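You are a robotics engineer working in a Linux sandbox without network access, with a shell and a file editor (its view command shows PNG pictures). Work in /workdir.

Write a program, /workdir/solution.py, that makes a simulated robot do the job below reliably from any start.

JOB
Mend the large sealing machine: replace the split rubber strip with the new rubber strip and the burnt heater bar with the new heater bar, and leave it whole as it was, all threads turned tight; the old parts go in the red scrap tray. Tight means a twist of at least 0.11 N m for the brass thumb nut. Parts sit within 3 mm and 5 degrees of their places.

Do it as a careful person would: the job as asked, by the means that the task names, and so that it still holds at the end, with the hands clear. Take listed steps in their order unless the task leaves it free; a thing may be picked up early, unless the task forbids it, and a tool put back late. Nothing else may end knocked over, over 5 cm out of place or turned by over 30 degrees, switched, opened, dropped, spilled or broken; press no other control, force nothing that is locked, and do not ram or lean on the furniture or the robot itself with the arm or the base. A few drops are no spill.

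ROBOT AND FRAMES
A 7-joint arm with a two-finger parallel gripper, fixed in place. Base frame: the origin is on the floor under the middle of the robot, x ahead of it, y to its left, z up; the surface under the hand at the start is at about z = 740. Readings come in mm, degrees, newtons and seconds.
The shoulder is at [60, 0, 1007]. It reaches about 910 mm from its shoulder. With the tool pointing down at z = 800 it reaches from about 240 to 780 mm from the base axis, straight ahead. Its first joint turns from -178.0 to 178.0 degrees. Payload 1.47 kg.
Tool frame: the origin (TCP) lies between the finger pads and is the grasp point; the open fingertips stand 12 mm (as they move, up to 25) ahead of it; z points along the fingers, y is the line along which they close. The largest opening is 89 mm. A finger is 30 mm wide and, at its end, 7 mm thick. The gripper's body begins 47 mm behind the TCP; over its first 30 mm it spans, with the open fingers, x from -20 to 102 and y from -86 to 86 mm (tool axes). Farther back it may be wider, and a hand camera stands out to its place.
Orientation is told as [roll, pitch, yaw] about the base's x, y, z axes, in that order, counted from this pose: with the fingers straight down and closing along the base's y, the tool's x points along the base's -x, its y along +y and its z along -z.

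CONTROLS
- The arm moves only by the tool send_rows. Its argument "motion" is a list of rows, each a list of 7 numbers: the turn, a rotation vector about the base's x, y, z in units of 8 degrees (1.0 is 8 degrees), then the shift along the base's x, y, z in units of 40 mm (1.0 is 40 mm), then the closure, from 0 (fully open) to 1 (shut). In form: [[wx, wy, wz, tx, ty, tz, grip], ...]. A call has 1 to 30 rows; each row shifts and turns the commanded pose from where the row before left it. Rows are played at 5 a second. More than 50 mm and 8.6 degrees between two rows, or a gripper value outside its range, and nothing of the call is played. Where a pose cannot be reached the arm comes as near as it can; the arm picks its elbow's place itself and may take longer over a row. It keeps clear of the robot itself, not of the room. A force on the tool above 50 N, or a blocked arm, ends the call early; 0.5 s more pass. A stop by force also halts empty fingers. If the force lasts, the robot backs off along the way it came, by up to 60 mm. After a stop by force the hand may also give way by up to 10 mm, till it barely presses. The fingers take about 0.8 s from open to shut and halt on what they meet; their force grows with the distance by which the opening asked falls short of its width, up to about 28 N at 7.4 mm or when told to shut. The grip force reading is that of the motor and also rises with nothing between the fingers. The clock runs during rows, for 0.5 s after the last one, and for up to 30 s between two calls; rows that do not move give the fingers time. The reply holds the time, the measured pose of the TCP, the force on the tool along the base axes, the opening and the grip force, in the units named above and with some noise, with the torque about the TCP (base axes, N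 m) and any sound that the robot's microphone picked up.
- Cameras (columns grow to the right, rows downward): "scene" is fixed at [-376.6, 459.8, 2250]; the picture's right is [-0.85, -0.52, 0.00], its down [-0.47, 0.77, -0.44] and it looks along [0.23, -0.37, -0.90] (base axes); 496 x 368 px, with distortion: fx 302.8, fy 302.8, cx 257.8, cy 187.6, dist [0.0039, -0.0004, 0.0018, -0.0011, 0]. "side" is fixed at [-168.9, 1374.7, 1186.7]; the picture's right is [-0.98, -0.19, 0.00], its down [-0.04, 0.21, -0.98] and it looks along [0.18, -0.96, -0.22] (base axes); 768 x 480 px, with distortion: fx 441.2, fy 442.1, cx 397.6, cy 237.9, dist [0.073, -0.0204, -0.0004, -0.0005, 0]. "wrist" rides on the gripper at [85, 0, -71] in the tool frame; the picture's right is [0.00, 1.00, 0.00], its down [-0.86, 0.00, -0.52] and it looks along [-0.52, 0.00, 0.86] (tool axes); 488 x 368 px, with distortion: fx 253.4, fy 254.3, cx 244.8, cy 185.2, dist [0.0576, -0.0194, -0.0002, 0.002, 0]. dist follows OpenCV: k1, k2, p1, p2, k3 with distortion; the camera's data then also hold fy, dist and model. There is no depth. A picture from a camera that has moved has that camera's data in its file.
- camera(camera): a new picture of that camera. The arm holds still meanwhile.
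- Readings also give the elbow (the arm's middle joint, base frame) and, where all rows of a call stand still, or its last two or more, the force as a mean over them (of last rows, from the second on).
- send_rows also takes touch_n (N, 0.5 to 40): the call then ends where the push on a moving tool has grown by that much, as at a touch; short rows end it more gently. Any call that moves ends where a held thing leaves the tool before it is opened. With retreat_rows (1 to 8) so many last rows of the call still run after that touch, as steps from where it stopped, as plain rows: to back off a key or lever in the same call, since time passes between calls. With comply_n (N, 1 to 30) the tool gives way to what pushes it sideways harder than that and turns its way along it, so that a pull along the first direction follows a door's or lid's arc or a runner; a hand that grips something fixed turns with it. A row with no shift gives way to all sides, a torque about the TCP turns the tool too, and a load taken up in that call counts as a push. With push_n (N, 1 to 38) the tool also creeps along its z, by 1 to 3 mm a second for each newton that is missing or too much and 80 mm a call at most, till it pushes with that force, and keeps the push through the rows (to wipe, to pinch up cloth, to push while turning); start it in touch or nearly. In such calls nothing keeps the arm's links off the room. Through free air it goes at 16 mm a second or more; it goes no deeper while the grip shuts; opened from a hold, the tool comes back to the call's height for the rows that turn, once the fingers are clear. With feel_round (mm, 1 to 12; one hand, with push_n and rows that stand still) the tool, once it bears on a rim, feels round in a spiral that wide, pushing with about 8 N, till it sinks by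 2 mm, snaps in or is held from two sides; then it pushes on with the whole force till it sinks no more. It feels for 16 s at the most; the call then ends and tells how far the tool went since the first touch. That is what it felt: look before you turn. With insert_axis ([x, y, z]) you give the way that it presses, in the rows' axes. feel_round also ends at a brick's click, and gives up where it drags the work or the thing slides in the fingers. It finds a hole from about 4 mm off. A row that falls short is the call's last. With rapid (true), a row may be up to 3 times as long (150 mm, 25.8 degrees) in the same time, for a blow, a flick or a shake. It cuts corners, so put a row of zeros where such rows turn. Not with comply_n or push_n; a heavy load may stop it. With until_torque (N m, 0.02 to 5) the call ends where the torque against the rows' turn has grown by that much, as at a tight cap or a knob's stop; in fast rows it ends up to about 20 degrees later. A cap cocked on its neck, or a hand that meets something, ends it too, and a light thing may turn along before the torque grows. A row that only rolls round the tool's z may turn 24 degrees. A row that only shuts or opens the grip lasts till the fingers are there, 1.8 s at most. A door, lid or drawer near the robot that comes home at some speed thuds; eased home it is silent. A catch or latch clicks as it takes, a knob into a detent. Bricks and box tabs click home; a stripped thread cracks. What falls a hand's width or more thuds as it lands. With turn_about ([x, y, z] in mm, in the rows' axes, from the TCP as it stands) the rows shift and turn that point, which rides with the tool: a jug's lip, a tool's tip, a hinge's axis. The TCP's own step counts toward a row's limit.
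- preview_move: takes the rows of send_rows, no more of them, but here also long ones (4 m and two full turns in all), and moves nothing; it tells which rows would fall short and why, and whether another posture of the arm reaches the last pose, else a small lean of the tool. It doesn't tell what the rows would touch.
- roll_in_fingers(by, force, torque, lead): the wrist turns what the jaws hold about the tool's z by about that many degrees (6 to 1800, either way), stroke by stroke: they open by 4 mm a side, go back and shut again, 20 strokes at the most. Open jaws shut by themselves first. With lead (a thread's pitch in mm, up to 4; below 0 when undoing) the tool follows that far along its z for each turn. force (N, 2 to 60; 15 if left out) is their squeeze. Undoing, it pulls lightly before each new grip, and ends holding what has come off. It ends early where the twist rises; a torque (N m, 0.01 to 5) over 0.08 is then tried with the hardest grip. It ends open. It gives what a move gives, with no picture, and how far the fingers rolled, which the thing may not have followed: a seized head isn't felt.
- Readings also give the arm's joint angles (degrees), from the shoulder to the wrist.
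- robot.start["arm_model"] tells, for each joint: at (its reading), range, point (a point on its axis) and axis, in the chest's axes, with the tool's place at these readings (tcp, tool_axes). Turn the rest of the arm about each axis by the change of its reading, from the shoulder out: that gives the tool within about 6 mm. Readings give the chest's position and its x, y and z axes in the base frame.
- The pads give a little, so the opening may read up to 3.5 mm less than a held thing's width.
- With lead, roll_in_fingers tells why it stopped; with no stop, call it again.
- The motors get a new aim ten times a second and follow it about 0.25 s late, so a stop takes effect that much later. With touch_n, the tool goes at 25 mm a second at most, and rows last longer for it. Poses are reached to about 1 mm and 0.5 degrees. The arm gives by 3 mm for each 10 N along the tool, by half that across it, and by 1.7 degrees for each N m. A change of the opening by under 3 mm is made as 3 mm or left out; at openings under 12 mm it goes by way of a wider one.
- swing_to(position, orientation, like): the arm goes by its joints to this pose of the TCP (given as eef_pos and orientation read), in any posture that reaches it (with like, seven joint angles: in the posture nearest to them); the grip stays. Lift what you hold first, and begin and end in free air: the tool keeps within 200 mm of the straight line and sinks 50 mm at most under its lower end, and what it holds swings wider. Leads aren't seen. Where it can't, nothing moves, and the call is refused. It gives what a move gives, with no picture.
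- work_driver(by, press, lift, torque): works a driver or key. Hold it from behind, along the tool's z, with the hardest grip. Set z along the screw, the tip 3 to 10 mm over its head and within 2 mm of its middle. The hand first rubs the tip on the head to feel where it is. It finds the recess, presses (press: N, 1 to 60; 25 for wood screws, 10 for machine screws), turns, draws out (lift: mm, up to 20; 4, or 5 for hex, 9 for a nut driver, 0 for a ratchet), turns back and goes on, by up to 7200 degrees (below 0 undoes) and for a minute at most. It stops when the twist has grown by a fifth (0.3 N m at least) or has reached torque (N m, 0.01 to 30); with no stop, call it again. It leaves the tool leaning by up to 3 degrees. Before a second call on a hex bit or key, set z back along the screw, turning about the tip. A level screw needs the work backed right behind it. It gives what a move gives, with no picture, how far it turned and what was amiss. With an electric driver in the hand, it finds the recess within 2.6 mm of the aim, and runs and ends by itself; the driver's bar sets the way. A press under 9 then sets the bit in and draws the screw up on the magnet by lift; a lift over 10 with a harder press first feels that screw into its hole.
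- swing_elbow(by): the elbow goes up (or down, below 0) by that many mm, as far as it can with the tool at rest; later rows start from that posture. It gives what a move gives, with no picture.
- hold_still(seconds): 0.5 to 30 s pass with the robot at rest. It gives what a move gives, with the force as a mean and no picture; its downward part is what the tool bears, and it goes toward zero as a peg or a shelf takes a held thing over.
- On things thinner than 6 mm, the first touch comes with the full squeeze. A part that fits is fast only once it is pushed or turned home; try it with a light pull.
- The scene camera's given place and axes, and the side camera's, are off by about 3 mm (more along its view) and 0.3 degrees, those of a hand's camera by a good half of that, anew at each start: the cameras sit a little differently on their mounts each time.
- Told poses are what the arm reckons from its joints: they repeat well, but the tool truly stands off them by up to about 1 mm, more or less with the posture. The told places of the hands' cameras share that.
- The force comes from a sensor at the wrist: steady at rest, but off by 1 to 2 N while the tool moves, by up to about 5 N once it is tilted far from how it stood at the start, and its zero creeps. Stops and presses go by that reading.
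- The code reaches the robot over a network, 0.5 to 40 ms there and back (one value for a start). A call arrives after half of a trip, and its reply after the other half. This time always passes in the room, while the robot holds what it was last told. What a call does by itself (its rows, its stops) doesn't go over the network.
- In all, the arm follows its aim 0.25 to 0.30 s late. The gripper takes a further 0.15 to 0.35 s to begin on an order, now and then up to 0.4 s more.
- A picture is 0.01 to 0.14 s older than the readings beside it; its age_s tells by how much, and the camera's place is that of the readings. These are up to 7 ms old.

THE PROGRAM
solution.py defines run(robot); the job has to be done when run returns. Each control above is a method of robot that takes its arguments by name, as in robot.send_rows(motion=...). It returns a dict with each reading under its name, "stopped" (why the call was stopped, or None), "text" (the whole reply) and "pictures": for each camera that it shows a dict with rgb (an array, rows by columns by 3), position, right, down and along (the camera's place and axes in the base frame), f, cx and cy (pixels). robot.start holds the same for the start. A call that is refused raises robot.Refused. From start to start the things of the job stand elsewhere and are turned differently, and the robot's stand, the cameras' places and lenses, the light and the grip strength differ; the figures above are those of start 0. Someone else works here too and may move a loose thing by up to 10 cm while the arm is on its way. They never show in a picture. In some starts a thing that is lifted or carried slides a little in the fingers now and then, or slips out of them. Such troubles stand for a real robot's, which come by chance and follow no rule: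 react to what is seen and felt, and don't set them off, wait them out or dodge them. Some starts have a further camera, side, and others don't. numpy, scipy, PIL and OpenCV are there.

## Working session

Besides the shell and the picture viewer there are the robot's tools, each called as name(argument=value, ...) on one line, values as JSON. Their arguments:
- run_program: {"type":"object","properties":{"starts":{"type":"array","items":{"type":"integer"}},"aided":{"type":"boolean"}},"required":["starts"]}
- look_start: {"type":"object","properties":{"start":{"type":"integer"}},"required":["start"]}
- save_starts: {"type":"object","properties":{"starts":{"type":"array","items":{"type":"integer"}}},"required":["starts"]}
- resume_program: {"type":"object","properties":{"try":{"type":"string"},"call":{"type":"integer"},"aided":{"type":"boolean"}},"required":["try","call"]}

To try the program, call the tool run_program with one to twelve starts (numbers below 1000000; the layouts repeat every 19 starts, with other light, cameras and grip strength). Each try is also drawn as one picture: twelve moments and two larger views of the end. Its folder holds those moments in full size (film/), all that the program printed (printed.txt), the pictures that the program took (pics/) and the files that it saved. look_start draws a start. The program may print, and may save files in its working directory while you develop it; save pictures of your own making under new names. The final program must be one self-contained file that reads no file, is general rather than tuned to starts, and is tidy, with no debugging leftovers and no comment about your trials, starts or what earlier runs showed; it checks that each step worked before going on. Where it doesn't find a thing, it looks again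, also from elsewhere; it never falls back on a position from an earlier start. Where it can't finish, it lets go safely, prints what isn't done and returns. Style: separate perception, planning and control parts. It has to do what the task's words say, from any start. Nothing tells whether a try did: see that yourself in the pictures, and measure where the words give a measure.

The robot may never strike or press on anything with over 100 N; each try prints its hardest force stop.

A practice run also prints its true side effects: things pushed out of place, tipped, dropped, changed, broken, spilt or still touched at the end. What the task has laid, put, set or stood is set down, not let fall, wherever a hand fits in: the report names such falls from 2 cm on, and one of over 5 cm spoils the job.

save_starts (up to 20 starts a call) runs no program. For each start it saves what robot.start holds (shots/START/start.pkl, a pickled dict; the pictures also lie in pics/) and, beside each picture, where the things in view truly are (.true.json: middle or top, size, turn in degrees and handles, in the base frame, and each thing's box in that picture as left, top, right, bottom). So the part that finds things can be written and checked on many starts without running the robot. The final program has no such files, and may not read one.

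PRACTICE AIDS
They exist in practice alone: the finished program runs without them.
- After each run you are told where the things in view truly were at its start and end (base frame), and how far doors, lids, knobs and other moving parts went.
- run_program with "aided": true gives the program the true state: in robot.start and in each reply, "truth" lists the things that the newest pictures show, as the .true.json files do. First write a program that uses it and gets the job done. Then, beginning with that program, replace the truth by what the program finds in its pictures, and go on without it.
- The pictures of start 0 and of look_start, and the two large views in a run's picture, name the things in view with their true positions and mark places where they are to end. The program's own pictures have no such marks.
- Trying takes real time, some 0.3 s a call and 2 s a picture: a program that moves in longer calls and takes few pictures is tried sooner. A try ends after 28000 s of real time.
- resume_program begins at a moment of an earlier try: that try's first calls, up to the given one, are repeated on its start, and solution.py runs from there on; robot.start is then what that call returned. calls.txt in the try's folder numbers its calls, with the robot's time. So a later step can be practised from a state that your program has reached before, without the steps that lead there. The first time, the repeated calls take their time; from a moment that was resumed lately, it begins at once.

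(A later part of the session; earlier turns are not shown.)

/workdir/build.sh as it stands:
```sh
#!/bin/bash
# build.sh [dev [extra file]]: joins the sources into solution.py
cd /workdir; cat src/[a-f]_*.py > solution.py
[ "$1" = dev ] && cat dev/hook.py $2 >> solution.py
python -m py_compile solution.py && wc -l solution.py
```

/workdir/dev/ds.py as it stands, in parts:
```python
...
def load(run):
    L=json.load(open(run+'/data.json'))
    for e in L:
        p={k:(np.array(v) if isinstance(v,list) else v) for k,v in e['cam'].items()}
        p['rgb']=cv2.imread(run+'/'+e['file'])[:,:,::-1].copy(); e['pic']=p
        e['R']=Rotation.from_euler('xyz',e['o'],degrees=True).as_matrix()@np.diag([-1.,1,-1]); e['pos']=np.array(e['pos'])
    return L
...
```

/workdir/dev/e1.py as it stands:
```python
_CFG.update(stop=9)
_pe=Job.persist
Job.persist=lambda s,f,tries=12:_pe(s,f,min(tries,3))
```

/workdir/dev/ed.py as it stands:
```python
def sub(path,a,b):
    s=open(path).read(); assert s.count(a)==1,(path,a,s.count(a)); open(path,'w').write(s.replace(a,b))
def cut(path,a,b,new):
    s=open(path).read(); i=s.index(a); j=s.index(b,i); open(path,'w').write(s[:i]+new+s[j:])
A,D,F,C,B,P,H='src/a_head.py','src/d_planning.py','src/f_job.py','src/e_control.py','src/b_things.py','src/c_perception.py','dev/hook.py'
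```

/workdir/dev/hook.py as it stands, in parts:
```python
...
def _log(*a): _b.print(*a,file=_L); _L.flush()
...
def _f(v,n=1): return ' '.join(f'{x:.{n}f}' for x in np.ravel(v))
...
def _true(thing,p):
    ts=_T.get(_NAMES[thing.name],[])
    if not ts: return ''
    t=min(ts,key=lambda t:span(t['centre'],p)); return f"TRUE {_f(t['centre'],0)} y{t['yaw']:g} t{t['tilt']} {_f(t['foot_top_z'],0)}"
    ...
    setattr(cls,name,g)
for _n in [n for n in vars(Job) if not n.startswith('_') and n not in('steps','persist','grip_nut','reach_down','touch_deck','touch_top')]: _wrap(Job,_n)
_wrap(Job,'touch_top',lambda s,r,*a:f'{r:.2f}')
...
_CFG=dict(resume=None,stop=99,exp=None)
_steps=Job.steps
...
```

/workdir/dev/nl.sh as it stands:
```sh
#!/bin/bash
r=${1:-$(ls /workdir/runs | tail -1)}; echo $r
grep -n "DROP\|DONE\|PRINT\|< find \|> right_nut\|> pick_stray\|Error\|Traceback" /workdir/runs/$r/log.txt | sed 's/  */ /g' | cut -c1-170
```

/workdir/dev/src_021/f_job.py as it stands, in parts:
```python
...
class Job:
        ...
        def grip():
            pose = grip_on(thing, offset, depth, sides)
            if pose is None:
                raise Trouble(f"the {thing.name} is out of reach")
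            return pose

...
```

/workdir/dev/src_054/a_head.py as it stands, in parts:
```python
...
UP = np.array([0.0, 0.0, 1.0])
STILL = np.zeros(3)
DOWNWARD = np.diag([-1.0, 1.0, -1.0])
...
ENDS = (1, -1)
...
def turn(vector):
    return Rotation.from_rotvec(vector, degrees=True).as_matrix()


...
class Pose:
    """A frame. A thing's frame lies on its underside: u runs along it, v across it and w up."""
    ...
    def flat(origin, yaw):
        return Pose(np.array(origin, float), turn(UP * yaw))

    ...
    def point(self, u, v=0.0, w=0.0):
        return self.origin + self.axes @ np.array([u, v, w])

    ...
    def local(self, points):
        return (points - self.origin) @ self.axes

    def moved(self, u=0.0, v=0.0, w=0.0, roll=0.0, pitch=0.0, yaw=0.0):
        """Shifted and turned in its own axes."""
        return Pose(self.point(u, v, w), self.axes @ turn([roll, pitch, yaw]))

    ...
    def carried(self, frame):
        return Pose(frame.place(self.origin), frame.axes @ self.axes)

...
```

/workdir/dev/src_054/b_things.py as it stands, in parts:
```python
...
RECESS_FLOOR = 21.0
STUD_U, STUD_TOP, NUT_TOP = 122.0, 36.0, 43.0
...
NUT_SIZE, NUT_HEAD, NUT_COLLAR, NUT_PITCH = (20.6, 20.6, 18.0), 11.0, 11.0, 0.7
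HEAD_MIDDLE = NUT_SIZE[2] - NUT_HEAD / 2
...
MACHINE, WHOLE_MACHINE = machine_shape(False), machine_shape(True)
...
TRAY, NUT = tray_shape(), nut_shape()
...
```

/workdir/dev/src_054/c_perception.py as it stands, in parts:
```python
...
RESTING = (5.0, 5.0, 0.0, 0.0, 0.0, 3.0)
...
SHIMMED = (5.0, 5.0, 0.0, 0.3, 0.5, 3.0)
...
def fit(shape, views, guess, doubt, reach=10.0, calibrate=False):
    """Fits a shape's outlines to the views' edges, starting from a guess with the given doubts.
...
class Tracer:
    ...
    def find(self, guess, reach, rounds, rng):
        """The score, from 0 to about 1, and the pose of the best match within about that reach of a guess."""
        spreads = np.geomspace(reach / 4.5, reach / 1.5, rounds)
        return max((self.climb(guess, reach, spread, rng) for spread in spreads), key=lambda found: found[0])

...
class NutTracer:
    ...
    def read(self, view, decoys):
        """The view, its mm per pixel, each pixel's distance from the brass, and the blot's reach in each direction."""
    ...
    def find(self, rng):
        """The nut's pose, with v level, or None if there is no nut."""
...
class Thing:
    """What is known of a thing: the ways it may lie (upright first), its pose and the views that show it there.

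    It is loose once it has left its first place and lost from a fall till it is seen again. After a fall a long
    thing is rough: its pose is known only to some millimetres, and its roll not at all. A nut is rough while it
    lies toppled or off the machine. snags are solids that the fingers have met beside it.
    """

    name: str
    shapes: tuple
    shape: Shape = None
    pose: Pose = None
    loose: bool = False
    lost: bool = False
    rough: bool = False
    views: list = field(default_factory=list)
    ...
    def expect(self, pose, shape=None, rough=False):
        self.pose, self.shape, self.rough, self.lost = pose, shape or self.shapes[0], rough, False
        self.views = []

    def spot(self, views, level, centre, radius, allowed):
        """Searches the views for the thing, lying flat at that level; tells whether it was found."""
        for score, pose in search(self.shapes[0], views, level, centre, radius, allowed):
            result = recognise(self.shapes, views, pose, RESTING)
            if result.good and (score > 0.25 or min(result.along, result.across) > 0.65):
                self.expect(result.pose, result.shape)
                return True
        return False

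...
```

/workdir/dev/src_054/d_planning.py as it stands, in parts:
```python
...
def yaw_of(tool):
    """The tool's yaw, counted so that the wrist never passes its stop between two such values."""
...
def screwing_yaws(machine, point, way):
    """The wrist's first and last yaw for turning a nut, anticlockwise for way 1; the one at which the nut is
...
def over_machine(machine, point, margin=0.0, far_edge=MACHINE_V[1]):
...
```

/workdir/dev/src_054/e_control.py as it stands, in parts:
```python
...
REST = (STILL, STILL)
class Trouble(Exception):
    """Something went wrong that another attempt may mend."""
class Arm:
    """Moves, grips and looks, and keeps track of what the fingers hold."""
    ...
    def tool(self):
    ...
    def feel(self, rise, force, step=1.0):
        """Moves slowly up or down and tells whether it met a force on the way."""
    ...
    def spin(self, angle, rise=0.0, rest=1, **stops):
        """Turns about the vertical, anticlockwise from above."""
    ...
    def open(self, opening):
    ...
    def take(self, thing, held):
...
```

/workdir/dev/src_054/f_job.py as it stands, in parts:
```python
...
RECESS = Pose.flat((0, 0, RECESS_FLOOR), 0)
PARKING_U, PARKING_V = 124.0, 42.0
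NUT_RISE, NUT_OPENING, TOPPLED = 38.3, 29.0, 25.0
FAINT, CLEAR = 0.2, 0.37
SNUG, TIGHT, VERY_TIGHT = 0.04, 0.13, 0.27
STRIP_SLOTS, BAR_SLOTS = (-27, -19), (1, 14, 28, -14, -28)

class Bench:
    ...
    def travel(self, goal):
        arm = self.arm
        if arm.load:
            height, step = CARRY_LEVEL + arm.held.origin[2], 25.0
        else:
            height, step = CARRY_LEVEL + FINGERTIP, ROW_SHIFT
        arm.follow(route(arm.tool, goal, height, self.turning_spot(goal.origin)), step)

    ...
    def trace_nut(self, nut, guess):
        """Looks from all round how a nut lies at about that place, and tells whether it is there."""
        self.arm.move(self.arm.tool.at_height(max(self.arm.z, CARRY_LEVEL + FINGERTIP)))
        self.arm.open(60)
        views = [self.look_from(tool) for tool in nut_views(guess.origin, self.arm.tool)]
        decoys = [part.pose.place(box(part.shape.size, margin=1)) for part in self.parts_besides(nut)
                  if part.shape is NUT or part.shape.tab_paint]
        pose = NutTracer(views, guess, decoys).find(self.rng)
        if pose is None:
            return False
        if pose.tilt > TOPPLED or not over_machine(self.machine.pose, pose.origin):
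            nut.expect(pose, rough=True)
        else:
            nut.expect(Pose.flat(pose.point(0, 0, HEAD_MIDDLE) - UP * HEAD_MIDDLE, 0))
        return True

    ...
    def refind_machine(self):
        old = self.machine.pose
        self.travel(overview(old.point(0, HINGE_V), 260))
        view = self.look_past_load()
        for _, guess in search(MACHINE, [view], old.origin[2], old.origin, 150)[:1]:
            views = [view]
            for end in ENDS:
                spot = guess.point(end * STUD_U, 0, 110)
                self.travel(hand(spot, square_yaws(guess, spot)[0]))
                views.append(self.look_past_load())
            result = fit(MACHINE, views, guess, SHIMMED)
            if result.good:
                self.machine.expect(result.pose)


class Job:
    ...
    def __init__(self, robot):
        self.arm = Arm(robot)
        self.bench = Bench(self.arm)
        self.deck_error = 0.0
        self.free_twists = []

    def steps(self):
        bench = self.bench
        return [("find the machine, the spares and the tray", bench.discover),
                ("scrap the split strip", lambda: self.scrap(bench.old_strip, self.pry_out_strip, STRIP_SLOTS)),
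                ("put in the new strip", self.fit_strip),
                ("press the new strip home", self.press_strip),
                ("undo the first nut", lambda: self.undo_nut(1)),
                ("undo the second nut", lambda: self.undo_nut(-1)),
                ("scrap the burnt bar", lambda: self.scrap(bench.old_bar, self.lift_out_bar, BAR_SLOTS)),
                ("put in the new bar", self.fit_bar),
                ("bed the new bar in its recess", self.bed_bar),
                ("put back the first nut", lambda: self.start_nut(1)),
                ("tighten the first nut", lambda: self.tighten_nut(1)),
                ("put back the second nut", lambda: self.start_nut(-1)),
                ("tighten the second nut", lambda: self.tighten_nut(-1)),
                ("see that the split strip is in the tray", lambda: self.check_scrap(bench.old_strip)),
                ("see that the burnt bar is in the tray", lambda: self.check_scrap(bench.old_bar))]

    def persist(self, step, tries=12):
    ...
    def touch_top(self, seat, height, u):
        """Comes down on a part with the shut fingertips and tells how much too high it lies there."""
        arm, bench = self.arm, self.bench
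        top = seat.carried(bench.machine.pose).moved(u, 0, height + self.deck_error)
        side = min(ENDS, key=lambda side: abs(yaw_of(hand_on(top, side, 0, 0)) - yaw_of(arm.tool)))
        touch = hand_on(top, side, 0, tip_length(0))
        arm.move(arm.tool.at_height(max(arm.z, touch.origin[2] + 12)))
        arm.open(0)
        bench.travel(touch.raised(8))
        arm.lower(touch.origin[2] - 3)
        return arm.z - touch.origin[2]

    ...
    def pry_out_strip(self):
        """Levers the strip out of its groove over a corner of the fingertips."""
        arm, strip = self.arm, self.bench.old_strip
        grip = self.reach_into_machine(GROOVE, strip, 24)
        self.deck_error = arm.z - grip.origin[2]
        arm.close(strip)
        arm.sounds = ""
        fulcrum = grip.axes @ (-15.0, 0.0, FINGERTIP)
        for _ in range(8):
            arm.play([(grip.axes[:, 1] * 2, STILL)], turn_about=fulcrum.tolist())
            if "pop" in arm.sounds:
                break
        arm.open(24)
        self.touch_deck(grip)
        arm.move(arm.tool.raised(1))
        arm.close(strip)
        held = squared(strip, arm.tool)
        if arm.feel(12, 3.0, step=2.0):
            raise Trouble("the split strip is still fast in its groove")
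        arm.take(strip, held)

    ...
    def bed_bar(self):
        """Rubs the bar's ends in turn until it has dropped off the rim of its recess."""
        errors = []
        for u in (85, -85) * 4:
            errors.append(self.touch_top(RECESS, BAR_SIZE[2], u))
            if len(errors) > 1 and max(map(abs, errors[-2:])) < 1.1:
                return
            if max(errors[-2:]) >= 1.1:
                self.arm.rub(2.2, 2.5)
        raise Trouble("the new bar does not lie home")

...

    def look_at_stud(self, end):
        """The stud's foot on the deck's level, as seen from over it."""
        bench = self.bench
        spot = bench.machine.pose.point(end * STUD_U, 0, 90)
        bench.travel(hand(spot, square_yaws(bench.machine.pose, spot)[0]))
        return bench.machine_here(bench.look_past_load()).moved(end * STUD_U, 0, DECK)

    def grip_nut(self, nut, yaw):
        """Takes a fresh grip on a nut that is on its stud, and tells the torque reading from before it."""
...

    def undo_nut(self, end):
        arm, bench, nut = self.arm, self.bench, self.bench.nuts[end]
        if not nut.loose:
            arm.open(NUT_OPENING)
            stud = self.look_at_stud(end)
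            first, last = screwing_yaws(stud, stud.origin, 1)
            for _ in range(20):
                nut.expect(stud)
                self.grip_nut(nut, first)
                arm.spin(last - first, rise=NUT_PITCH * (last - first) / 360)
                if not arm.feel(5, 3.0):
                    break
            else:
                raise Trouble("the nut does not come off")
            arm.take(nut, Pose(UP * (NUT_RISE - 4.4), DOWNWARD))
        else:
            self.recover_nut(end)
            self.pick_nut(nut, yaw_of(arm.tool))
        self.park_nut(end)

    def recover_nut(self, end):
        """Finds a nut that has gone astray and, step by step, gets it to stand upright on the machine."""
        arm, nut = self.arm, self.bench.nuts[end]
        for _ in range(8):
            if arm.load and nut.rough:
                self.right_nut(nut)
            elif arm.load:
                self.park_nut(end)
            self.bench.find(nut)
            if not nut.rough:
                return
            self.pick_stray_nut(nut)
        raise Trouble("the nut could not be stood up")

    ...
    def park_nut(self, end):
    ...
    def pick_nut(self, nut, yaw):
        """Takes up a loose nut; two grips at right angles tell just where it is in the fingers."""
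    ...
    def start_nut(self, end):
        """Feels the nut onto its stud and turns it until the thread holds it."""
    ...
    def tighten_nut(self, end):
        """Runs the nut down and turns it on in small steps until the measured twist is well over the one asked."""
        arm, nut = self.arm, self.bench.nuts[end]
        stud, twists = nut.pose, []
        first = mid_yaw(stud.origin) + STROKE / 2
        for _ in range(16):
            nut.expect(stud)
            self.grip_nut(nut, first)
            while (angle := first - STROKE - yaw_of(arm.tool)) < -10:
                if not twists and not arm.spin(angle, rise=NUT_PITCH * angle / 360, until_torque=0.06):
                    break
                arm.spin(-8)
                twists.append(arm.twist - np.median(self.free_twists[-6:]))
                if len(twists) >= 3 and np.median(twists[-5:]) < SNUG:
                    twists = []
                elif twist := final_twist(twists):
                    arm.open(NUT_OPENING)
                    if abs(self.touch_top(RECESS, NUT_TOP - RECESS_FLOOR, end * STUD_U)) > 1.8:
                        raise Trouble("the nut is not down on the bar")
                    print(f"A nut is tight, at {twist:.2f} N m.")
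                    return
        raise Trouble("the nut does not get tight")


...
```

```bash
cd /workdir; sed -n '/^STEP 8/,$p' runs/057_start182/log.txt | sed 's/  */ /g' | cut -c1-175 | head -40;  sed -n '/^STEP 1 /,/^STEP 2 /p' runs/057_start182/log.txt | sed 's/  */ /g' | cut -c1-175 | head -14; sed -n '/^STEP 6 /,/^STEP 7 /p' runs/057_start182/log.txt | sed 's/  */ /g' | cut -c1-175 | head -14
```

```text
STEP 8 at call 294
> bed_bar
 > touch_top 13.0 85
 . #295 2r d[0.0 0.0 19.1] t547 p 404.2 359.6 810.4 o 0.2 0.0 85.0 F -0.2 0.1 0.1 T -0.02 -0.01 0.01 w 22.4 q3 5 q7 143 
 . #296 2r d[0.0 0.0 0.0] t549 p 404.2 359.6 810.4 o 0.2 0.0 85.0 F 0.0 0.1 0.1 T -0.02 0.01 0.01 w 0.0 q3 5 q7 143 
 . #297 8r d[-7.5 -84.3 -3.9] t551 p 396.7 274.6 806.4 o -0.2 -0.3 85.0 F 0.3 0.2 0.0 T -0.03 0.06 0.02 w 0.0 q3 3 q7 135 
 . #298 9r d[0.0 0.0 -10.9] touch t553 p 397.1 275.4 798.4 o -0.3 -0.3 85.0 F -0.1 0.0 0.3 T 0.01 -0.01 0.02 w 0.0 q3 2 q7 135 stopped in row 8: the force on the tool chang 
 < touch_top -0.06
 > touch_top 13.0 -85
 . #299 2r d[0.0 0.0 12.4] t554 p 396.6 275.0 810.7 o -0.3 -0.3 85.0 F -0.1 -0.1 0.4 T 0.01 0.00 0.02 w 0.0 q3 3 q7 135 
 . #300 2r d[0.0 0.0 0.0] t555 p 396.6 275.0 810.5 o -0.3 -0.3 85.0 F 0.0 0.0 0.4 T 0.00 0.02 0.01 w 0.0 q3 3 q7 135 
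 . #301 10r d[14.5 169.7 -3.7] t558 p 410.9 445.3 807.7 o -0.2 -0.2 85.1 F 0.0 0.1 0.3 T -0.02 0.01 0.01 w 0.0 q3 6 q7 149 
 . #302 9r d[0.0 0.0 -11.9] touch t560 p 410.9 445.1 799.3 o -0.2 -0.2 85.1 F -0.3 -0.1 0.9 T -0.04 -0.01 0.02 w 0.0 q3 5 q7 149 stopped in row 8: the force on the tool chang 
 < touch_top 0.51
> withdraw
 . #303 2r d[0.0 0.0 0.0] t561 p 411.2 445.3 800.1 o -0.2 -0.2 85.0 F 0.2 0.2 1.7 T -0.03 -0.03 0.02 w 8.0 q3 5 q7 149 
 . #304 11r d[-91.1 -115.5 199.9] t564 p 319.5 328.7 999.6 o 0.3 0.2 85.1 F 0.0 -0.1 0.0 T 0.01 0.00 0.01 w 8.0 q3 7 q7 145 
STEP 1 at call 38
> scrap split strip
 > pry_out_strip
 > reach_into_machine split strip 24
 . #39 2r d[0.0 0.0 0.0] t75 p 415.5 481.2 850.0 o 0.0 -0.2 -5.1 F 0.2 0.2 -0.1 T -0.04 0.03 0.02 w 24.4 q3 48 q7 -100 
 . #40 25r d[152.8 -75.1 -4.2] t80 p 568.4 406.2 845.7 o 0.0 0.1 -95.1 F 0.0 0.5 0.1 T -0.08 0.01 0.02 w 24.4 q3 27 q7 -35 
 . #41 2r d[0.0 0.0 0.0] t82 p 568.3 406.3 845.7 o 0.0 0.1 -95.1 F 0.1 0.4 0.2 T -0.07 0.03 0.02 w 24.4 q3 27 q7 -35 
 view 13
 > machine_here
 fit v13 n1 foot0 1.00 1.00 m0.08 z740.3 
 < machine_here local -0.05 -0.19 -0.00 -0.02
 . #43 7r d[-5.2 -59.8 -42.0] t84 p 562.6 346.7 804.0 o 0.4 0.4 -95.0 F 0.6 0.1 0.1 T -0.01 0.09 0.02 w 24.4 q3 29 q7 -36 
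 . #44 2r d[0.5 -0.2 -9.3] t85 p 563.3 346.4 794.1 o 0.0 0.1 -94.5 F 0.1 -0.2 0.0 T 0.04 0.02 0.02 w 24.4 q3 28 q7 -37 
 . #45 6r d[0.0 0.0 -7.4] touch t86 p 563.7 346.6 789.8 o -0.1 0.2 -94.5 F -0.3 0.1 1.0 T -0.04 -0.03 0.00 w 24.4 q3 28 q7 -37 stopped in row 6: the force on the tool chang 
STEP 6 at call 243
> scrap burnt heater bar
 > lift_out_bar
 > reach_into_machine burnt heater bar 22
 . #244 2r d[0.0 0.0 0.0] t450 p 456.8 480.0 820.2 o -0.4 -0.1 -5.1 F 0.0 0.2 0.4 T -0.03 0.02 0.01 w 21.6 q3 38 q7 -107 
 . #245 22r d[-48.0 -60.3 26.2] t455 p 408.5 419.4 846.5 o 0.4 0.2 -94.7 F 0.1 0.0 0.2 T 0.00 0.03 0.02 w 21.6 q3 27 q7 -25 
 . #246 2r d[0.0 0.0 0.0] t456 p 408.5 419.3 846.5 o 0.3 0.2 -94.7 F 0.1 -0.2 0.3 T 0.02 0.03 0.01 w 21.6 q3 27 q7 -25 
 view 22
 > machine_here
 fit v22 n1 foot0 1.00 1.00 m0.10 z740.3 
 < machine_here local 0.31 0.99 0.00 -0.07
 . #248 7r d[-3.6 -59.7 -43.2] t458 p 404.4 360.1 803.2 o 0.3 0.2 -95.0 F 0.0 -0.5 0.2 T 0.07 0.01 0.01 w 21.6 q3 26 q7 -28 
 . #249 2r d[0.5 -0.5 -8.9] t459 p 405.3 359.4 794.0 o -0.1 -0.1 -95.0 F 0.3 -0.1 0.5 T 0.01 0.05 0.02 w 21.6 q3 26 q7 -28 
 . #250 7r d[0.0 0.0 -7.7] touch t460 p 405.3 359.8 790.0 o -0.1 -0.1 -95.0 F -0.1 0.0 0.6 T -0.02 0.02 0.03 w 21.6 q3 25 q7 -28 stopped in row 6: the force on the tool chang 
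```

```bash
cd /workdir; cat runs/*/printed.txt | grep Trouble | sed 's/stopped in row [0-9]*//' | cut -c1-90 | sort | uniq -c | sort -rn | head -30
python - <<'E'
exec(open('dev/ed.py').read())
# heights gauged on the nuts
sub(F,"        self.deck_error = 0.0\n","        self.height_errors = np.zeros(2)\n")
sub(F,"        self.deck_error = arm.z - grip.origin[2]\n","        self.height_errors[:] = arm.z - grip.origin[2]\n")
sub(F,"""        top = seat.carried(bench.machine.pose).moved(u, 0, height + self.deck_error)
""","""        error = np.interp(u, (-STUD_U, STUD_U), self.height_errors)
        top = seat.carried(bench.machine.pose).moved(u, 0, height + error)
""")
sub(F,"""                ("undo the first nut",""","""                ("feel how high the nuts stand", self.gauge_nuts),
                ("undo the first nut",""")
sub(F,"""    def look_at_stud(self, end):
""",'''    def touch_nut(self, end):
        return self.touch_top(RECESS, NUT_TOP - RECESS_FLOOR, end * STUD_U)

    def gauge_nuts(self):
        """Feels the tight nuts' heights, by which the new bar and the nuts on it are judged later."""
        errors = np.array([self.touch_nut(-1), self.touch_nut(1)])
        if abs(errors).max() > 2.7:
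            self.bench.refind_machine()
            raise Trouble("the nuts were not felt where they had been seen")
        self.height_errors += errors

    def look_at_stud(self, end):
''')
sub(F,"abs(self.touch_top(RECESS, NUT_TOP - RECESS_FLOOR, end * STUD_U)) > 1.8","abs(self.touch_nut(end)) > 1.8")
sub(F,"max(map(abs, errors[-2:])) < 1.1:","max(map(abs, errors[-2:])) < BEDDED:")
sub(F,"max(errors[-2:]) >= 1.1:","max(errors[-2:]) >= BEDDED:")
sub(F,"FAINT, CLEAR = 0.2, 0.37\n","FAINT, CLEAR = 0.2, 0.37\nBEDDED = 1.3\n")
sub(F,"""            result = fit(MACHINE, views, guess, SHIMMED)
""","""            result = fit(MACHINE, views, Pose(guess.origin, turn(UP * (guess.yaw - old.yaw)) @ old.axes), RESTING)
""")
# a nut on or by its stud
cut(F,"        if pose.tilt > TOPPLED or not over_machine","        return True\n",
"""        u, v, _ = self.machine.pose.local(pose.origin)
        nut.loose = pose.tilt > TOPPLED or np.hypot(abs(u) - STUD_U, v) > 5
        if nut.loose and (pose.tilt > TOPPLED or v < CLEAR_OF_BAR or not over_machine(self.machine.pose, pose.origin)):
            nut.expect(pose, rough=True)
        else:
            nut.expect(Pose.flat(pose.point(0, 0, HEAD_MIDDLE) - UP * HEAD_MIDDLE, 0))
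""")
sub(F,"PARKING_U, PARKING_V = 124.0, 42.0","PARKING_U, PARKING_V, CLEAR_OF_BAR = 124.0, 42.0, 30.0")
sub(P,"""    It is loose once it has left its first place and lost from a fall till it is seen again. After a fall a long
    thing is rough: its pose is known only to some millimetres, and its roll not at all. A nut is rough while it
    lies toppled or off the machine. snags are solids that the fingers have met beside it.
""","""    It is loose once it has left its first place and lost from a fall till it is seen again. After a fall a long
    thing is rough: its pose is known only to some millimetres, and its roll not at all. A nut is rough while it
    lies toppled, by the bar or off the machine, and not loose if it has fallen back onto its stud. snags are
    solids that the fingers have met beside the thing.
""")
cut(F,"    def undo_nut(self, end):","    def recover_nut",'''    def undo_nut(self, end):
        """Parks a nut, from its stud or from wherever it has got to."""
        nut = self.bench.nuts[end]
        if nut.loose:
            self.recover_nut(end)
        if nut.loose:
            self.pick_nut(nut, yaw_of(self.arm.tool))
        else:
            self.unscrew_nut(end)
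        self.park_nut(end)

    def unscrew_nut(self, end):
        arm, nut = self.arm, self.bench.nuts[end]
        arm.open(NUT_OPENING)
        stud = self.look_at_stud(end)
        first, last = screwing_yaws(stud, stud.origin, 1)
        nut.loose = True
        for _ in range(20):
            nut.expect(stud)
            self.grip_nut(nut, first)
            arm.spin(last - first, rise=NUT_PITCH * (last - first) / 360)
            if not arm.feel(5, 3.0):
                arm.take(nut, Pose(UP * (NUT_RISE - 4.4), DOWNWARD))
                return
        arm.open(NUT_OPENING)
        raise Trouble("the nut does not come off")

''')
sub(F,"""            self.recover_nut(end)
        stud = self.look_at_stud(end)
""","""            self.recover_nut(end)
        if not nut.loose:
            self.undo_nut(end)
        stud = self.look_at_stud(end)
""")
sub(F,'''        arm = self.arm
        height = self.bench.machine.pose.origin[2] + STUD_TOP + arm.held.origin[2] + 4
        if arm.z < height - 1 and arm.feel(height - arm.z, 5.0, step=2.0):
''','''        arm, nut = self.arm, self.arm.load
        height = self.bench.machine.pose.origin[2] + STUD_TOP + arm.held.origin[2] + 4
        if arm.z < height - 1 and arm.feel(height - arm.z, 5.0, step=2.0):
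            arm.open(NUT_OPENING)
            nut.lost = True
''')
sub(H,"'touch_deck','touch_top')","'touch_deck','touch_top','touch_nut')")
E
cat > dev/slipexp.py <<'E'
# lets nuts go at chance moments of their carry (development only)
import random as _rd
_slip=[None]
_pl=Arm.play
def _play(self,steps,**k):
    if _cnt[0]>_CFG.get('cap',1500): raise RuntimeError('cap')
    if self.load and self.load.shape is NUT and _slip[0] is not None:
        moving=[i for i,(a,b) in enumerate(steps) if np.linalg.norm(b)>0]
        if _slip[0]<len(moving):
            n=moving[_slip[0]]+1; _slip[0]=None
            if _pl(self,steps[:n],**k): return True
            self.opening=30; _pl(self,[REST]*2); self.opening=0.0
            _log('DROP at',_f(self.tool.origin),_true(self.load,self.tool.origin))
            if _CFG.get('regrip',0): _pl(self,[REST]*2)
            else:
                self.opening=30; _pl(self,[(STILL,UP*8),(STILL,UP*8)]); self.opening=0.0; _pl(self,[REST]*2)
            return _pl(self,steps[n:]+[REST],**k)
        _slip[0]-=len(moving)
    return _pl(self,steps,**k)
Arm.play=_play
def _slipexp(job):
    R=_rd.Random(_CFG.get('seed',1)); b=job.bench
    try:
        for i,(s1,s2) in enumerate(_CFG['rows']):
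            end=R.choice(ENDS); nut=b.nuts[end]
            _slip[0]=s1; job.persist(lambda:job.start_nut(end),tries=4); _log('DONE start',i,end,s1,_slip[0],_true(nut,nut.pose.origin))
            nut.loose=False
            _slip[0]=s2; job.persist(lambda:job.undo_nut(end),tries=4); _log('DONE undo',i,end,s2,_slip[0],_true(nut,nut.pose.origin))
        _slip[0]=None
        for n,f in _steps(job)[10:]: job.persist(f,tries=4)
    except Trouble as t: _log('PRINT FAILED',t)
_CFG['exp']=_slipexp
E
sed -n '/^STEP 9/,/^STEP 10/p' runs/036_start118/log.txt | sed 's/  */ /g' | cut -c1-110 | sed -n '28,52p'; sed -n '/^STEP 4/,/^STEP 5/p' runs/036_start118/log.txt | sed 's/  */ /g' | cut -c1-190 | tail -16
```

```text
     73 Trouble: the thumb nut was not found.
     15 Trouble: the fingers did not close on the thumb nut as they should.
     12 Trouble: the new heater bar was dropped on purpose.
     11 Trouble: the new strip was dropped on purpose.
     10 Trouble: the thumb nut was not seen at rest.
     10 Trouble: the split strip was dropped on purpose.
     10 Trouble: the new strip was hemmed in.
      8 Trouble: the burnt heater bar was dropped on purpose.
      7 Trouble: the new bar does not lie home.
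      5 Trouble: the thumb nut slipped from the fingers.
      4 Trouble: the nut did not go over its stud.
      4 Trouble: the fingers met something beside the new strip.
      3 Trouble: the machine was not where it had been.
      2 Trouble: the new heater bar was hemmed in.
      2 Trouble: the fingers met something beside the nut.
      2 Trouble: the arm was stopped: : the held thing left the tool; the commanded pose is now th
      1 Trouble: the split strip was not found.
      1 Trouble: the nut could not be stood up.
      1 Trouble: the new strip does not sit square in the fingers.
      1 Trouble: the new heater bar slipped from the fingers.
      1 Trouble: the fingers met something beside the split strip.
      1 <run_path>.Trouble: the arm was stopped: : the force on the tool passed its limit at 50 N 
      1     raise Trouble(f"the arm was stopped: {self.state['stopped']}")
 . #325 8r d[0.0 0.0 -10.1] touch t590 p 440.8 162.8 799.8 o 0.0 0.2 -92.6 F 0.4 -0.1 0.1 T 0.03 0.06 0.01 w 2
 . #326 2r d[0.0 0.0 0.0] t591 p 440.9 162.8 800.0 o 0.0 0.2 -93.1 F 0.5 -0.2 0.5 T 0.02 0.04 0.02 w 20.9 q7 -
 . #327 2r d[0.0 0.0 0.0] t592 p 440.9 162.8 800.0 o 0.0 0.2 -93.1 F 0.4 -0.1 0.1 T 0.02 0.06 0.01 w 27.2 q7 -
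 . #328 17r d[-0.0 -0.2 0.3] t596 p 441.0 162.9 800.7 o 0.0 -0.1 -2.6 F -0.5 -0.1 1.1 T 0.03 0.03 0.02 w 27.2 
 . #329 2r d[0.0 0.0 0.0] t598 p 441.1 163.0 800.9 o 0.1 -0.1 -2.6 F 0.5 0.6 0.7 T 0.04 0.04 0.01 w 20.9 q7 -1
 > carry_nut
 . #330 10r d[0.0 0.0 16.4] touch t600 p 441.1 162.8 816.7 o 0.0 -0.1 -2.6 F 0.2 -0.3 -0.4 T 0.05 0.03 0.01 w 
 . #331 4r d[-42.3 4.1 0.6] t602 p 398.8 166.7 817.4 o 0.0 0.0 -2.6 F 0.3 -0.1 -0.3 T 0.03 0.03 0.01 w 20.9 q7
 . #332 2r d[0.0 0.2 -2.4] t603 p 399.1 166.7 815.1 o 0.1 -0.1 -3.1 F 0.0 -0.2 -0.3 T 0.04 0.00 0.01 w 20.9 q7
 . #333 4r d[-0.3 0.2 -0.1] t604 p 398.5 167.6 814.9 o 0.1 -0.1 -2.6 F 0.3 -0.1 -0.2 T 0.03 0.04 0.00 w 20.9 q
 . #334 4r d[0.3 -0.7 0.1] t606 p 398.8 166.3 814.8 o 0.0 0.0 -3.1 F 0.2 0.0 -0.3 T 0.01 0.02 0.01 w 20.9 q7 -
 . #335 4r d[0.0 0.6 0.2] t607 p 399.0 167.4 814.5 o 0.0 0.0 -2.5 F 0.2 -0.1 -0.1 T 0.03 0.03 0.00 w 20.9 q7 -
 . #336 4r d[-0.2 -0.5 0.5] t608 p 398.4 165.9 815.5 o 0.0 0.0 -3.1 F 0.3 -0.1 -0.1 T 0.02 0.05 0.01 w 20.9 q7
 . #337 4r d[0.4 1.0 -0.5] t610 p 398.8 167.5 815.7 o 0.0 0.0 -2.6 F 0.1 -0.1 -0.1 T 0.03 0.02 0.02 w 20.9 q7 
 . #338 4r d[0.0 -0.6 -0.7] t611 p 399.0 166.4 814.2 o 0.0 0.0 -2.6 F 0.0 0.0 -0.1 T 0.02 0.00 0.01 w 20.9 q7 
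 . #339 20r d[0.0 0.0 -11.2] touch t613 p 399.4 166.7 811.8 o 0.0 0.1 -2.6 F 0.2 0.4 -0.4 T 0.05 -0.01 0.01 w 
 > carry_nut
 . #340 4r d[0.0 0.0 5.5] touch t614 p 399.1 166.6 817.2 o 0.0 0.0 -2.6 F 0.0 0.1 -0.2 T 0.00 -0.01 0.01 w 20.
 . #341 2r d[-0.3 0.3 0.1] t615 p 398.9 167.2 817.0 o 0.0 0.1 -3.1 F 0.2 0.0 -0.2 T 0.01 0.02 0.00 w 20.9 q7 -
 . #342 2r d[-0.1 -0.3 -2.0] t616 p 398.7 167.4 815.9 o 0.0 0.1 -3.1 F 0.1 0.0 -0.4 T 0.01 0.02 0.00 w 20.9 q7
 . #343 4r d[0.1 -0.5 -0.9] t617 p 398.7 166.4 814.7 o -0.4 -0.2 -2.6 F -0.1 -0.1 -0.2 T 0.02 -0.01 0.01 w 20.
 . #344 4r d[0.1 0.5 0.3] t619 p 399.0 167.1 815.0 o 0.0 0.0 -2.6 F 0.2 0.0 -0.2 T 0.02 0.02 0.01 w 20.9 q7 -1
 . #345 22r d[0.0 0.0 -12.0] touch t623 p 398.5 167.2 805.0 o 0.1 0.1 -2.6 F 0.1 -0.4 -1.2 T 0.04 0.04 0.01 w 
 . #346 2r d[0.0 0.0 -1.2] t624 p 398.5 167.2 805.0 o 0.0 0.1 -2.6 F -1.3 -0.8 3.0 T 0.00 0.05 0.02 w 20.9 q7 
 . #347 14r d[0.0 0.0 -0.6] t627 p 398.7 167.1 804.4 o 0.2 0.1 66.4 F 0.0 0.2 0.5 T -0.02 0.00 0.02 w 20.9 q7 
 . #171 14r d[0.0 0.0 0.6] t303 p 398.7 167.0 802.6 o 0.1 0.3 -2.7 F -0.4 2.6 0.4 T -0.04 0.08 0.02 w 20.9 q7 -151 
 . #172 6r d[0.0 0.0 5.0] touch t304 p 398.7 167.0 802.6 o 0.1 0.4 -2.7 F -0.1 3.2 0.1 T -0.05 0.10 0.02 w 20.9 q7 -151 stopped in row 3: the force on the tool chang 
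 . #173 2r d[0.0 0.0 0.0] t306 p 398.8 166.1 802.7 o 0.1 0.3 -3.2 F 0.4 0.2 0.1 T -0.04 0.06 0.00 w 28.8 q7 -151 
 . #174 14r d[0.0 0.0 0.0] t309 p 398.9 166.5 802.9 o -0.1 0.0 66.3 F 0.4 0.3 0.0 T -0.05 0.07 0.00 w 28.8 q7 140 
 . #175 2r d[0.0 0.0 0.0] t311 p 398.9 166.6 802.9 o -0.1 0.0 66.4 F 0.5 0.3 0.0 T -0.03 0.07 0.02 w 20.9 q7 140 
 . #176 14r d[0.0 0.0 0.6] t314 p 398.8 166.6 803.2 o 0.3 0.2 -2.4 F -0.1 2.9 0.0 T 0.03 0.12 0.00 w 20.9 q7 -152 
 . #177 6r d[0.0 0.0 5.0] touch t316 p 398.7 166.3 807.2 o 0.2 0.2 -2.7 F 1.0 1.2 -1.0 T -0.01 0.08 0.00 w 20.9 q7 -152 
 > park_nut 1
 > carry_nut
 . #178 5r d[0.0 0.0 7.0] touch t317 p 398.9 165.9 815.0 o 0.2 0.2 -2.8 F 0.4 0.3 -0.4 T -0.04 0.06 0.00 w 20.9 q7 -152 TRUE 399 165 789 y76 t0 780 799
 . #179 4r d[41.9 -3.0 -0.8] t319 p 440.5 162.7 813.7 o -0.3 0.0 -2.8 F 0.6 0.0 -0.4 T -0.01 0.08 0.01 w 20.9 q7 -152 TRUE 440 162 788 y76 t0 778 798
 > set_down
 . #180 15r d[0.0 0.0 -19.8] touch t321 p 441.1 163.2 800.9 o -0.3 0.0 -2.8 F 0.2 0.0 0.4 T -0.01 0.05 0.01 w 20.9 q7 -152 stopped in row 11: the force on the tool chan TRUE 441 162 775 y76 
 . #181 2r d[0.0 0.0 0.0] t323 p 441.0 163.2 800.9 o -0.3 0.0 -2.8 F 0.4 0.2 -0.1 T -0.03 0.05 0.01 w 28.1 q7 -152 
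 . #182 2r d[0.0 0.0 20.0] t324 p 440.5 163.0 820.7 o -0.3 0.0 -2.8 F 0.4 0.1 -0.4 T -0.03 0.06 0.00 w 28.1 q7 -152 
STEP 5 at call 182
```

```bash
cd /workdir; python - <<'E'
exec(open('dev/ed.py').read())
sub(F,"""            elif arm.load:
                self.park_nut(end)
            self.bench.find(nut)
""","""            elif arm.load:
                self.park_nut(end)
            else:
                arm.open(max(arm.state["width"], NUT_OPENING))
            self.bench.find(nut)
""")
E
cp dev/slipexp.py dev/e1.py; echo "_CFG.update(resume=('036_start118',9),seed=2,cap=2600,rows=[(14,0),(15,3),(13,4),(12,5),(11,6),(16,2)])" >> dev/e1.py; ./build.sh dev dev/e1.py
```

```text
2181 solution.py
```

resume_program(try="036_start118", call=312, aided=true)

```text
start 118: the program ran to its end; ended at 2386 s after 981 calls; force stops 0; side effects: none; picture: runs/058_start118/film.png
truly, at the start (base frame, mm): large vacuum sealer middle [433.0, 287.0, 758.0], turned -93.0 degrees; new heater bar middle [650.0, 238.0, 746.0], turned -84.0 degrees; brass thumb nut middle [410.0, 410.0, 773.0], turned -93.0 degrees; brass thumb nut middle [399.0, 166.0, 773.0], turned -93.0 degrees; foam ring middle [447.0, 286.0, 768.0], turned -93.0 degrees; foam ring middle [523.0, 283.0, 768.0], turned -93.0 degrees; new rubber strip middle [696.0, 205.0, 747.0], turned -88.0 degrees; split rubber strip middle [564.0, 281.0, 767.0], turned -93.0 degrees; burnt heater bar middle [405.0, 288.0, 767.0], turned -93.0 degrees; scrap top [536.0, -91.0, 744.0], turned -80.0 degrees; large sealer lid middle [536.0, 282.0, 752.0], turned to 180.0 degrees (shut 0.0, open 180.0); red scrap tray middle [536.0, -91.0, 751.0], turned -80.0 degrees; leaflet middle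 [827.0, 91.0, 873.0], turned -91.0 degrees; white card box lid flap middle [513.0, 469.0, 741.0], turned to 0.0 degrees (shut 90.0, open 0.0)
truly, at the end (base frame, mm): large vacuum sealer middle [431.0, 287.0, 758.0], turned -93.0 degrees; new heater bar middle [403.0, 289.0, 767.0], turned -93.0 degrees; brass thumb nut middle [451.0, 410.0, 773.0], turned 155.0 degrees; brass thumb nut middle [436.0, 161.0, 773.0], turned 34.0 degrees; foam ring middle [445.0, 286.0, 768.0], turned -93.0 degrees; foam ring middle [521.0, 282.0, 768.0], turned -93.0 degrees; new rubber strip middle [563.0, 280.0, 767.0], turned -93.0 degrees; split rubber strip middle [529.0, -65.0, 751.0], turned -170.0 degrees; burnt heater bar middle [535.0, -93.0, 750.0], turned -170.0 degrees; scrap top [536.0, -90.0, 744.0], turned -80.0 degrees; large sealer lid middle [534.0, 281.0, 752.0], turned to 180.0 degrees (shut 0.0, open 180.0); red scrap tray middle [536.0, -90.0, 751.0], turned -80.0 degrees; leaflet middle [827.0, 91.0, 873.0], turned -91.0 degrees; white card box lid flap middle [513.0, 469.0, 741.0], turned to 0.0 degrees (shut 90.0, open 0.0)
truly, parts that move: large sealer lid turns from 0 (shut) to 180 (open) degrees: 180 at the start, 180 to 180 on the way, 180 at the end; white card box lid flap turns from 90 (shut) to 0 (open) degrees: 0 at the start, 0 to 0 on the way, 0 at the end; white card box right lid wing turns from 90 (shut) to 0 (open) degrees: 0 at the start, 0 to 0 on the way, 0 at the end; white card box right back ear turns from 90 (shut) to 0 (open) degrees: 0 at the start, 0 to 0 on the way, 0 at the end; white card box lid turns from 90 (shut) to 0 (open) degrees: 0 at the start, 0 to 0 on the way, 0 at the end; white card box left lid wing turns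 from 90 (shut) to 0 (open) degrees: 0 at the start, 0 to 0 on the way, 0 at the end; white card box left back ear turns from 90 (shut) to 0 (open) degrees: 0 at the start, 0 to 0 on the way, 0 at the end
Trouble: the thumb nut slipped from the fingers.
Trouble: the nut did not go over its stud.
Trouble: the thumb nut slipped from the fingers.
Trouble: the thumb nut slipped from the fingers.
Trouble: the thumb nut slipped from the fingers.
Trouble: the nut does not come off.
Trouble: the thumb nut slipped from the fingers.
Trouble: the nut has fallen.
Trouble: the thumb nut was not seen at rest.
Trouble: the thumb nut was not seen at rest.
```

```bash
cd /workdir; dev/nl.sh | cut -c1-150 | head -70
```

```text
058_start118
37:DROP at 399.2 167.3 817.2 TRUE 398 171 785 y74 t12 772 797
40:PRINT Trouble: the thumb nut slipped from the fingers.
63: < find 0.00 mid 396.9 174.6 778.9 tilt 56 head -255 TRUE 396 174 779 y54 t54 762 797
64: > pick_stray_nut thumb nut
73: > right_nut thumb nut
102: < find 0.00 mid 558.5 157.7 773.9 tilt 4 head -191 TRUE 558 157 773 y51 t0 764 783
214:PRINT Trouble: the nut did not go over its stud.
244: < find 0.00 mid 437.9 162.4 773.6 tilt 3 head -208 TRUE 437 162 773 y58 t0 764 783
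302:DONE start 0 1 14 None TRUE 398 166 777 y128 t0 768 787
325:DROP at 398.2 167.1 809.4 TRUE 398 166 778 y58 t0 768 787
328:PRINT Trouble: the thumb nut slipped from the fingers.
351: < find 0.00 mid 398.0 167.1 777.1 tilt 4 head -23 TRUE 398 166 778 y58 t0 768 787
415:DONE undo 0 1 0 None TRUE 442 162 773 y-12 t0 764 783
454:DROP at 398.3 166.2 815.1 TRUE 398 166 778 y-12 t0 768 787
457:PRINT Trouble: the thumb nut slipped from the fingers.
480: < find 0.00 mid 397.7 166.5 776.7 tilt 6 head -43 TRUE 398 166 778 y-12 t0 768 787
566:DONE start 1 1 15 None TRUE 397 166 777 y-13 t0 768 787
588:DROP at 397.4 166.5 814.1 TRUE 397 166 778 y-86 t0 768 787
591:PRINT Trouble: the thumb nut slipped from the fingers.
614: < find 0.00 mid 397.6 166.5 776.4 tilt 4 head -37 TRUE 397 166 778 y-86 t0 768 787
741:PRINT Trouble: the nut does not come off.
764: < find 0.00 mid 397.4 166.7 776.8 tilt 2 head -54 TRUE 397 166 778 y-84 t0 768 787
847:DONE undo 1 1 3 None TRUE 442 162 773 y133 t0 764 783
885:DROP at 405.7 166.1 816.7 TRUE 436 161 773 y34 t180 764 783
888:PRINT Trouble: the thumb nut slipped from the fingers.
911: < find 0.00 mid 437.1 162.0 769.4 tilt 19 head -200 TRUE 436 161 773 y34 t180 764 783
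946: < find 0.00 mid 437.1 162.1 769.4 tilt 16 head -186 TRUE 436 161 773 y34 t180 764 783
973: < find 0.00 mid 437.8 161.6 772.0 tilt 123 head -200 TRUE 436 161 773 y34 t180 764 783
974:PRINT Trouble: the nut has fallen.
998: < find 0.00 mid 437.1 161.9 769.5 tilt 20 head -196 TRUE 436 161 773 y34 t180 764 783
1033: < find 0.00 mid 436.8 162.1 769.3 tilt 15 head -198 TRUE 436 161 773 y34 t180 764 783
1067: < find 0.00 mid 437.0 162.2 769.3 tilt 14 head -204 TRUE 436 161 773 y34 t180 764 783
1094: < find 0.00 mid 436.9 162.2 769.1 tilt 14 head -194 TRUE 436 161 773 y34 t180 764 783
1128: < find 0.00 none TRUE 436 161 773 y34 t180 764 783
1144: < find 0.00 mid 437.0 161.9 769.1 tilt 16 head -201 TRUE 436 161 773 y34 t180 764 783
1145:PRINT Trouble: the thumb nut was not seen at rest.
1181: < find 0.00 none TRUE 436 161 773 y34 t180 764 783
1197: < find 0.00 mid 436.8 161.2 768.4 tilt 14 head -181 TRUE 436 161 773 y34 t180 764 783
1223: < find 0.00 mid 436.7 161.1 768.5 tilt 16 head -188 TRUE 436 161 773 y34 t180 764 783
1250: < find 0.00 mid 436.6 161.0 767.9 tilt 16 head -182 TRUE 436 161 773 y34 t180 764 783
1277: < find 0.00 mid 436.8 160.9 767.7 tilt 17 head -190 TRUE 436 161 773 y34 t180 764 783
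1278:PRINT Trouble: the thumb nut was not seen at rest.
1279:PRINT FAILED the thumb nut was not seen at rest
```

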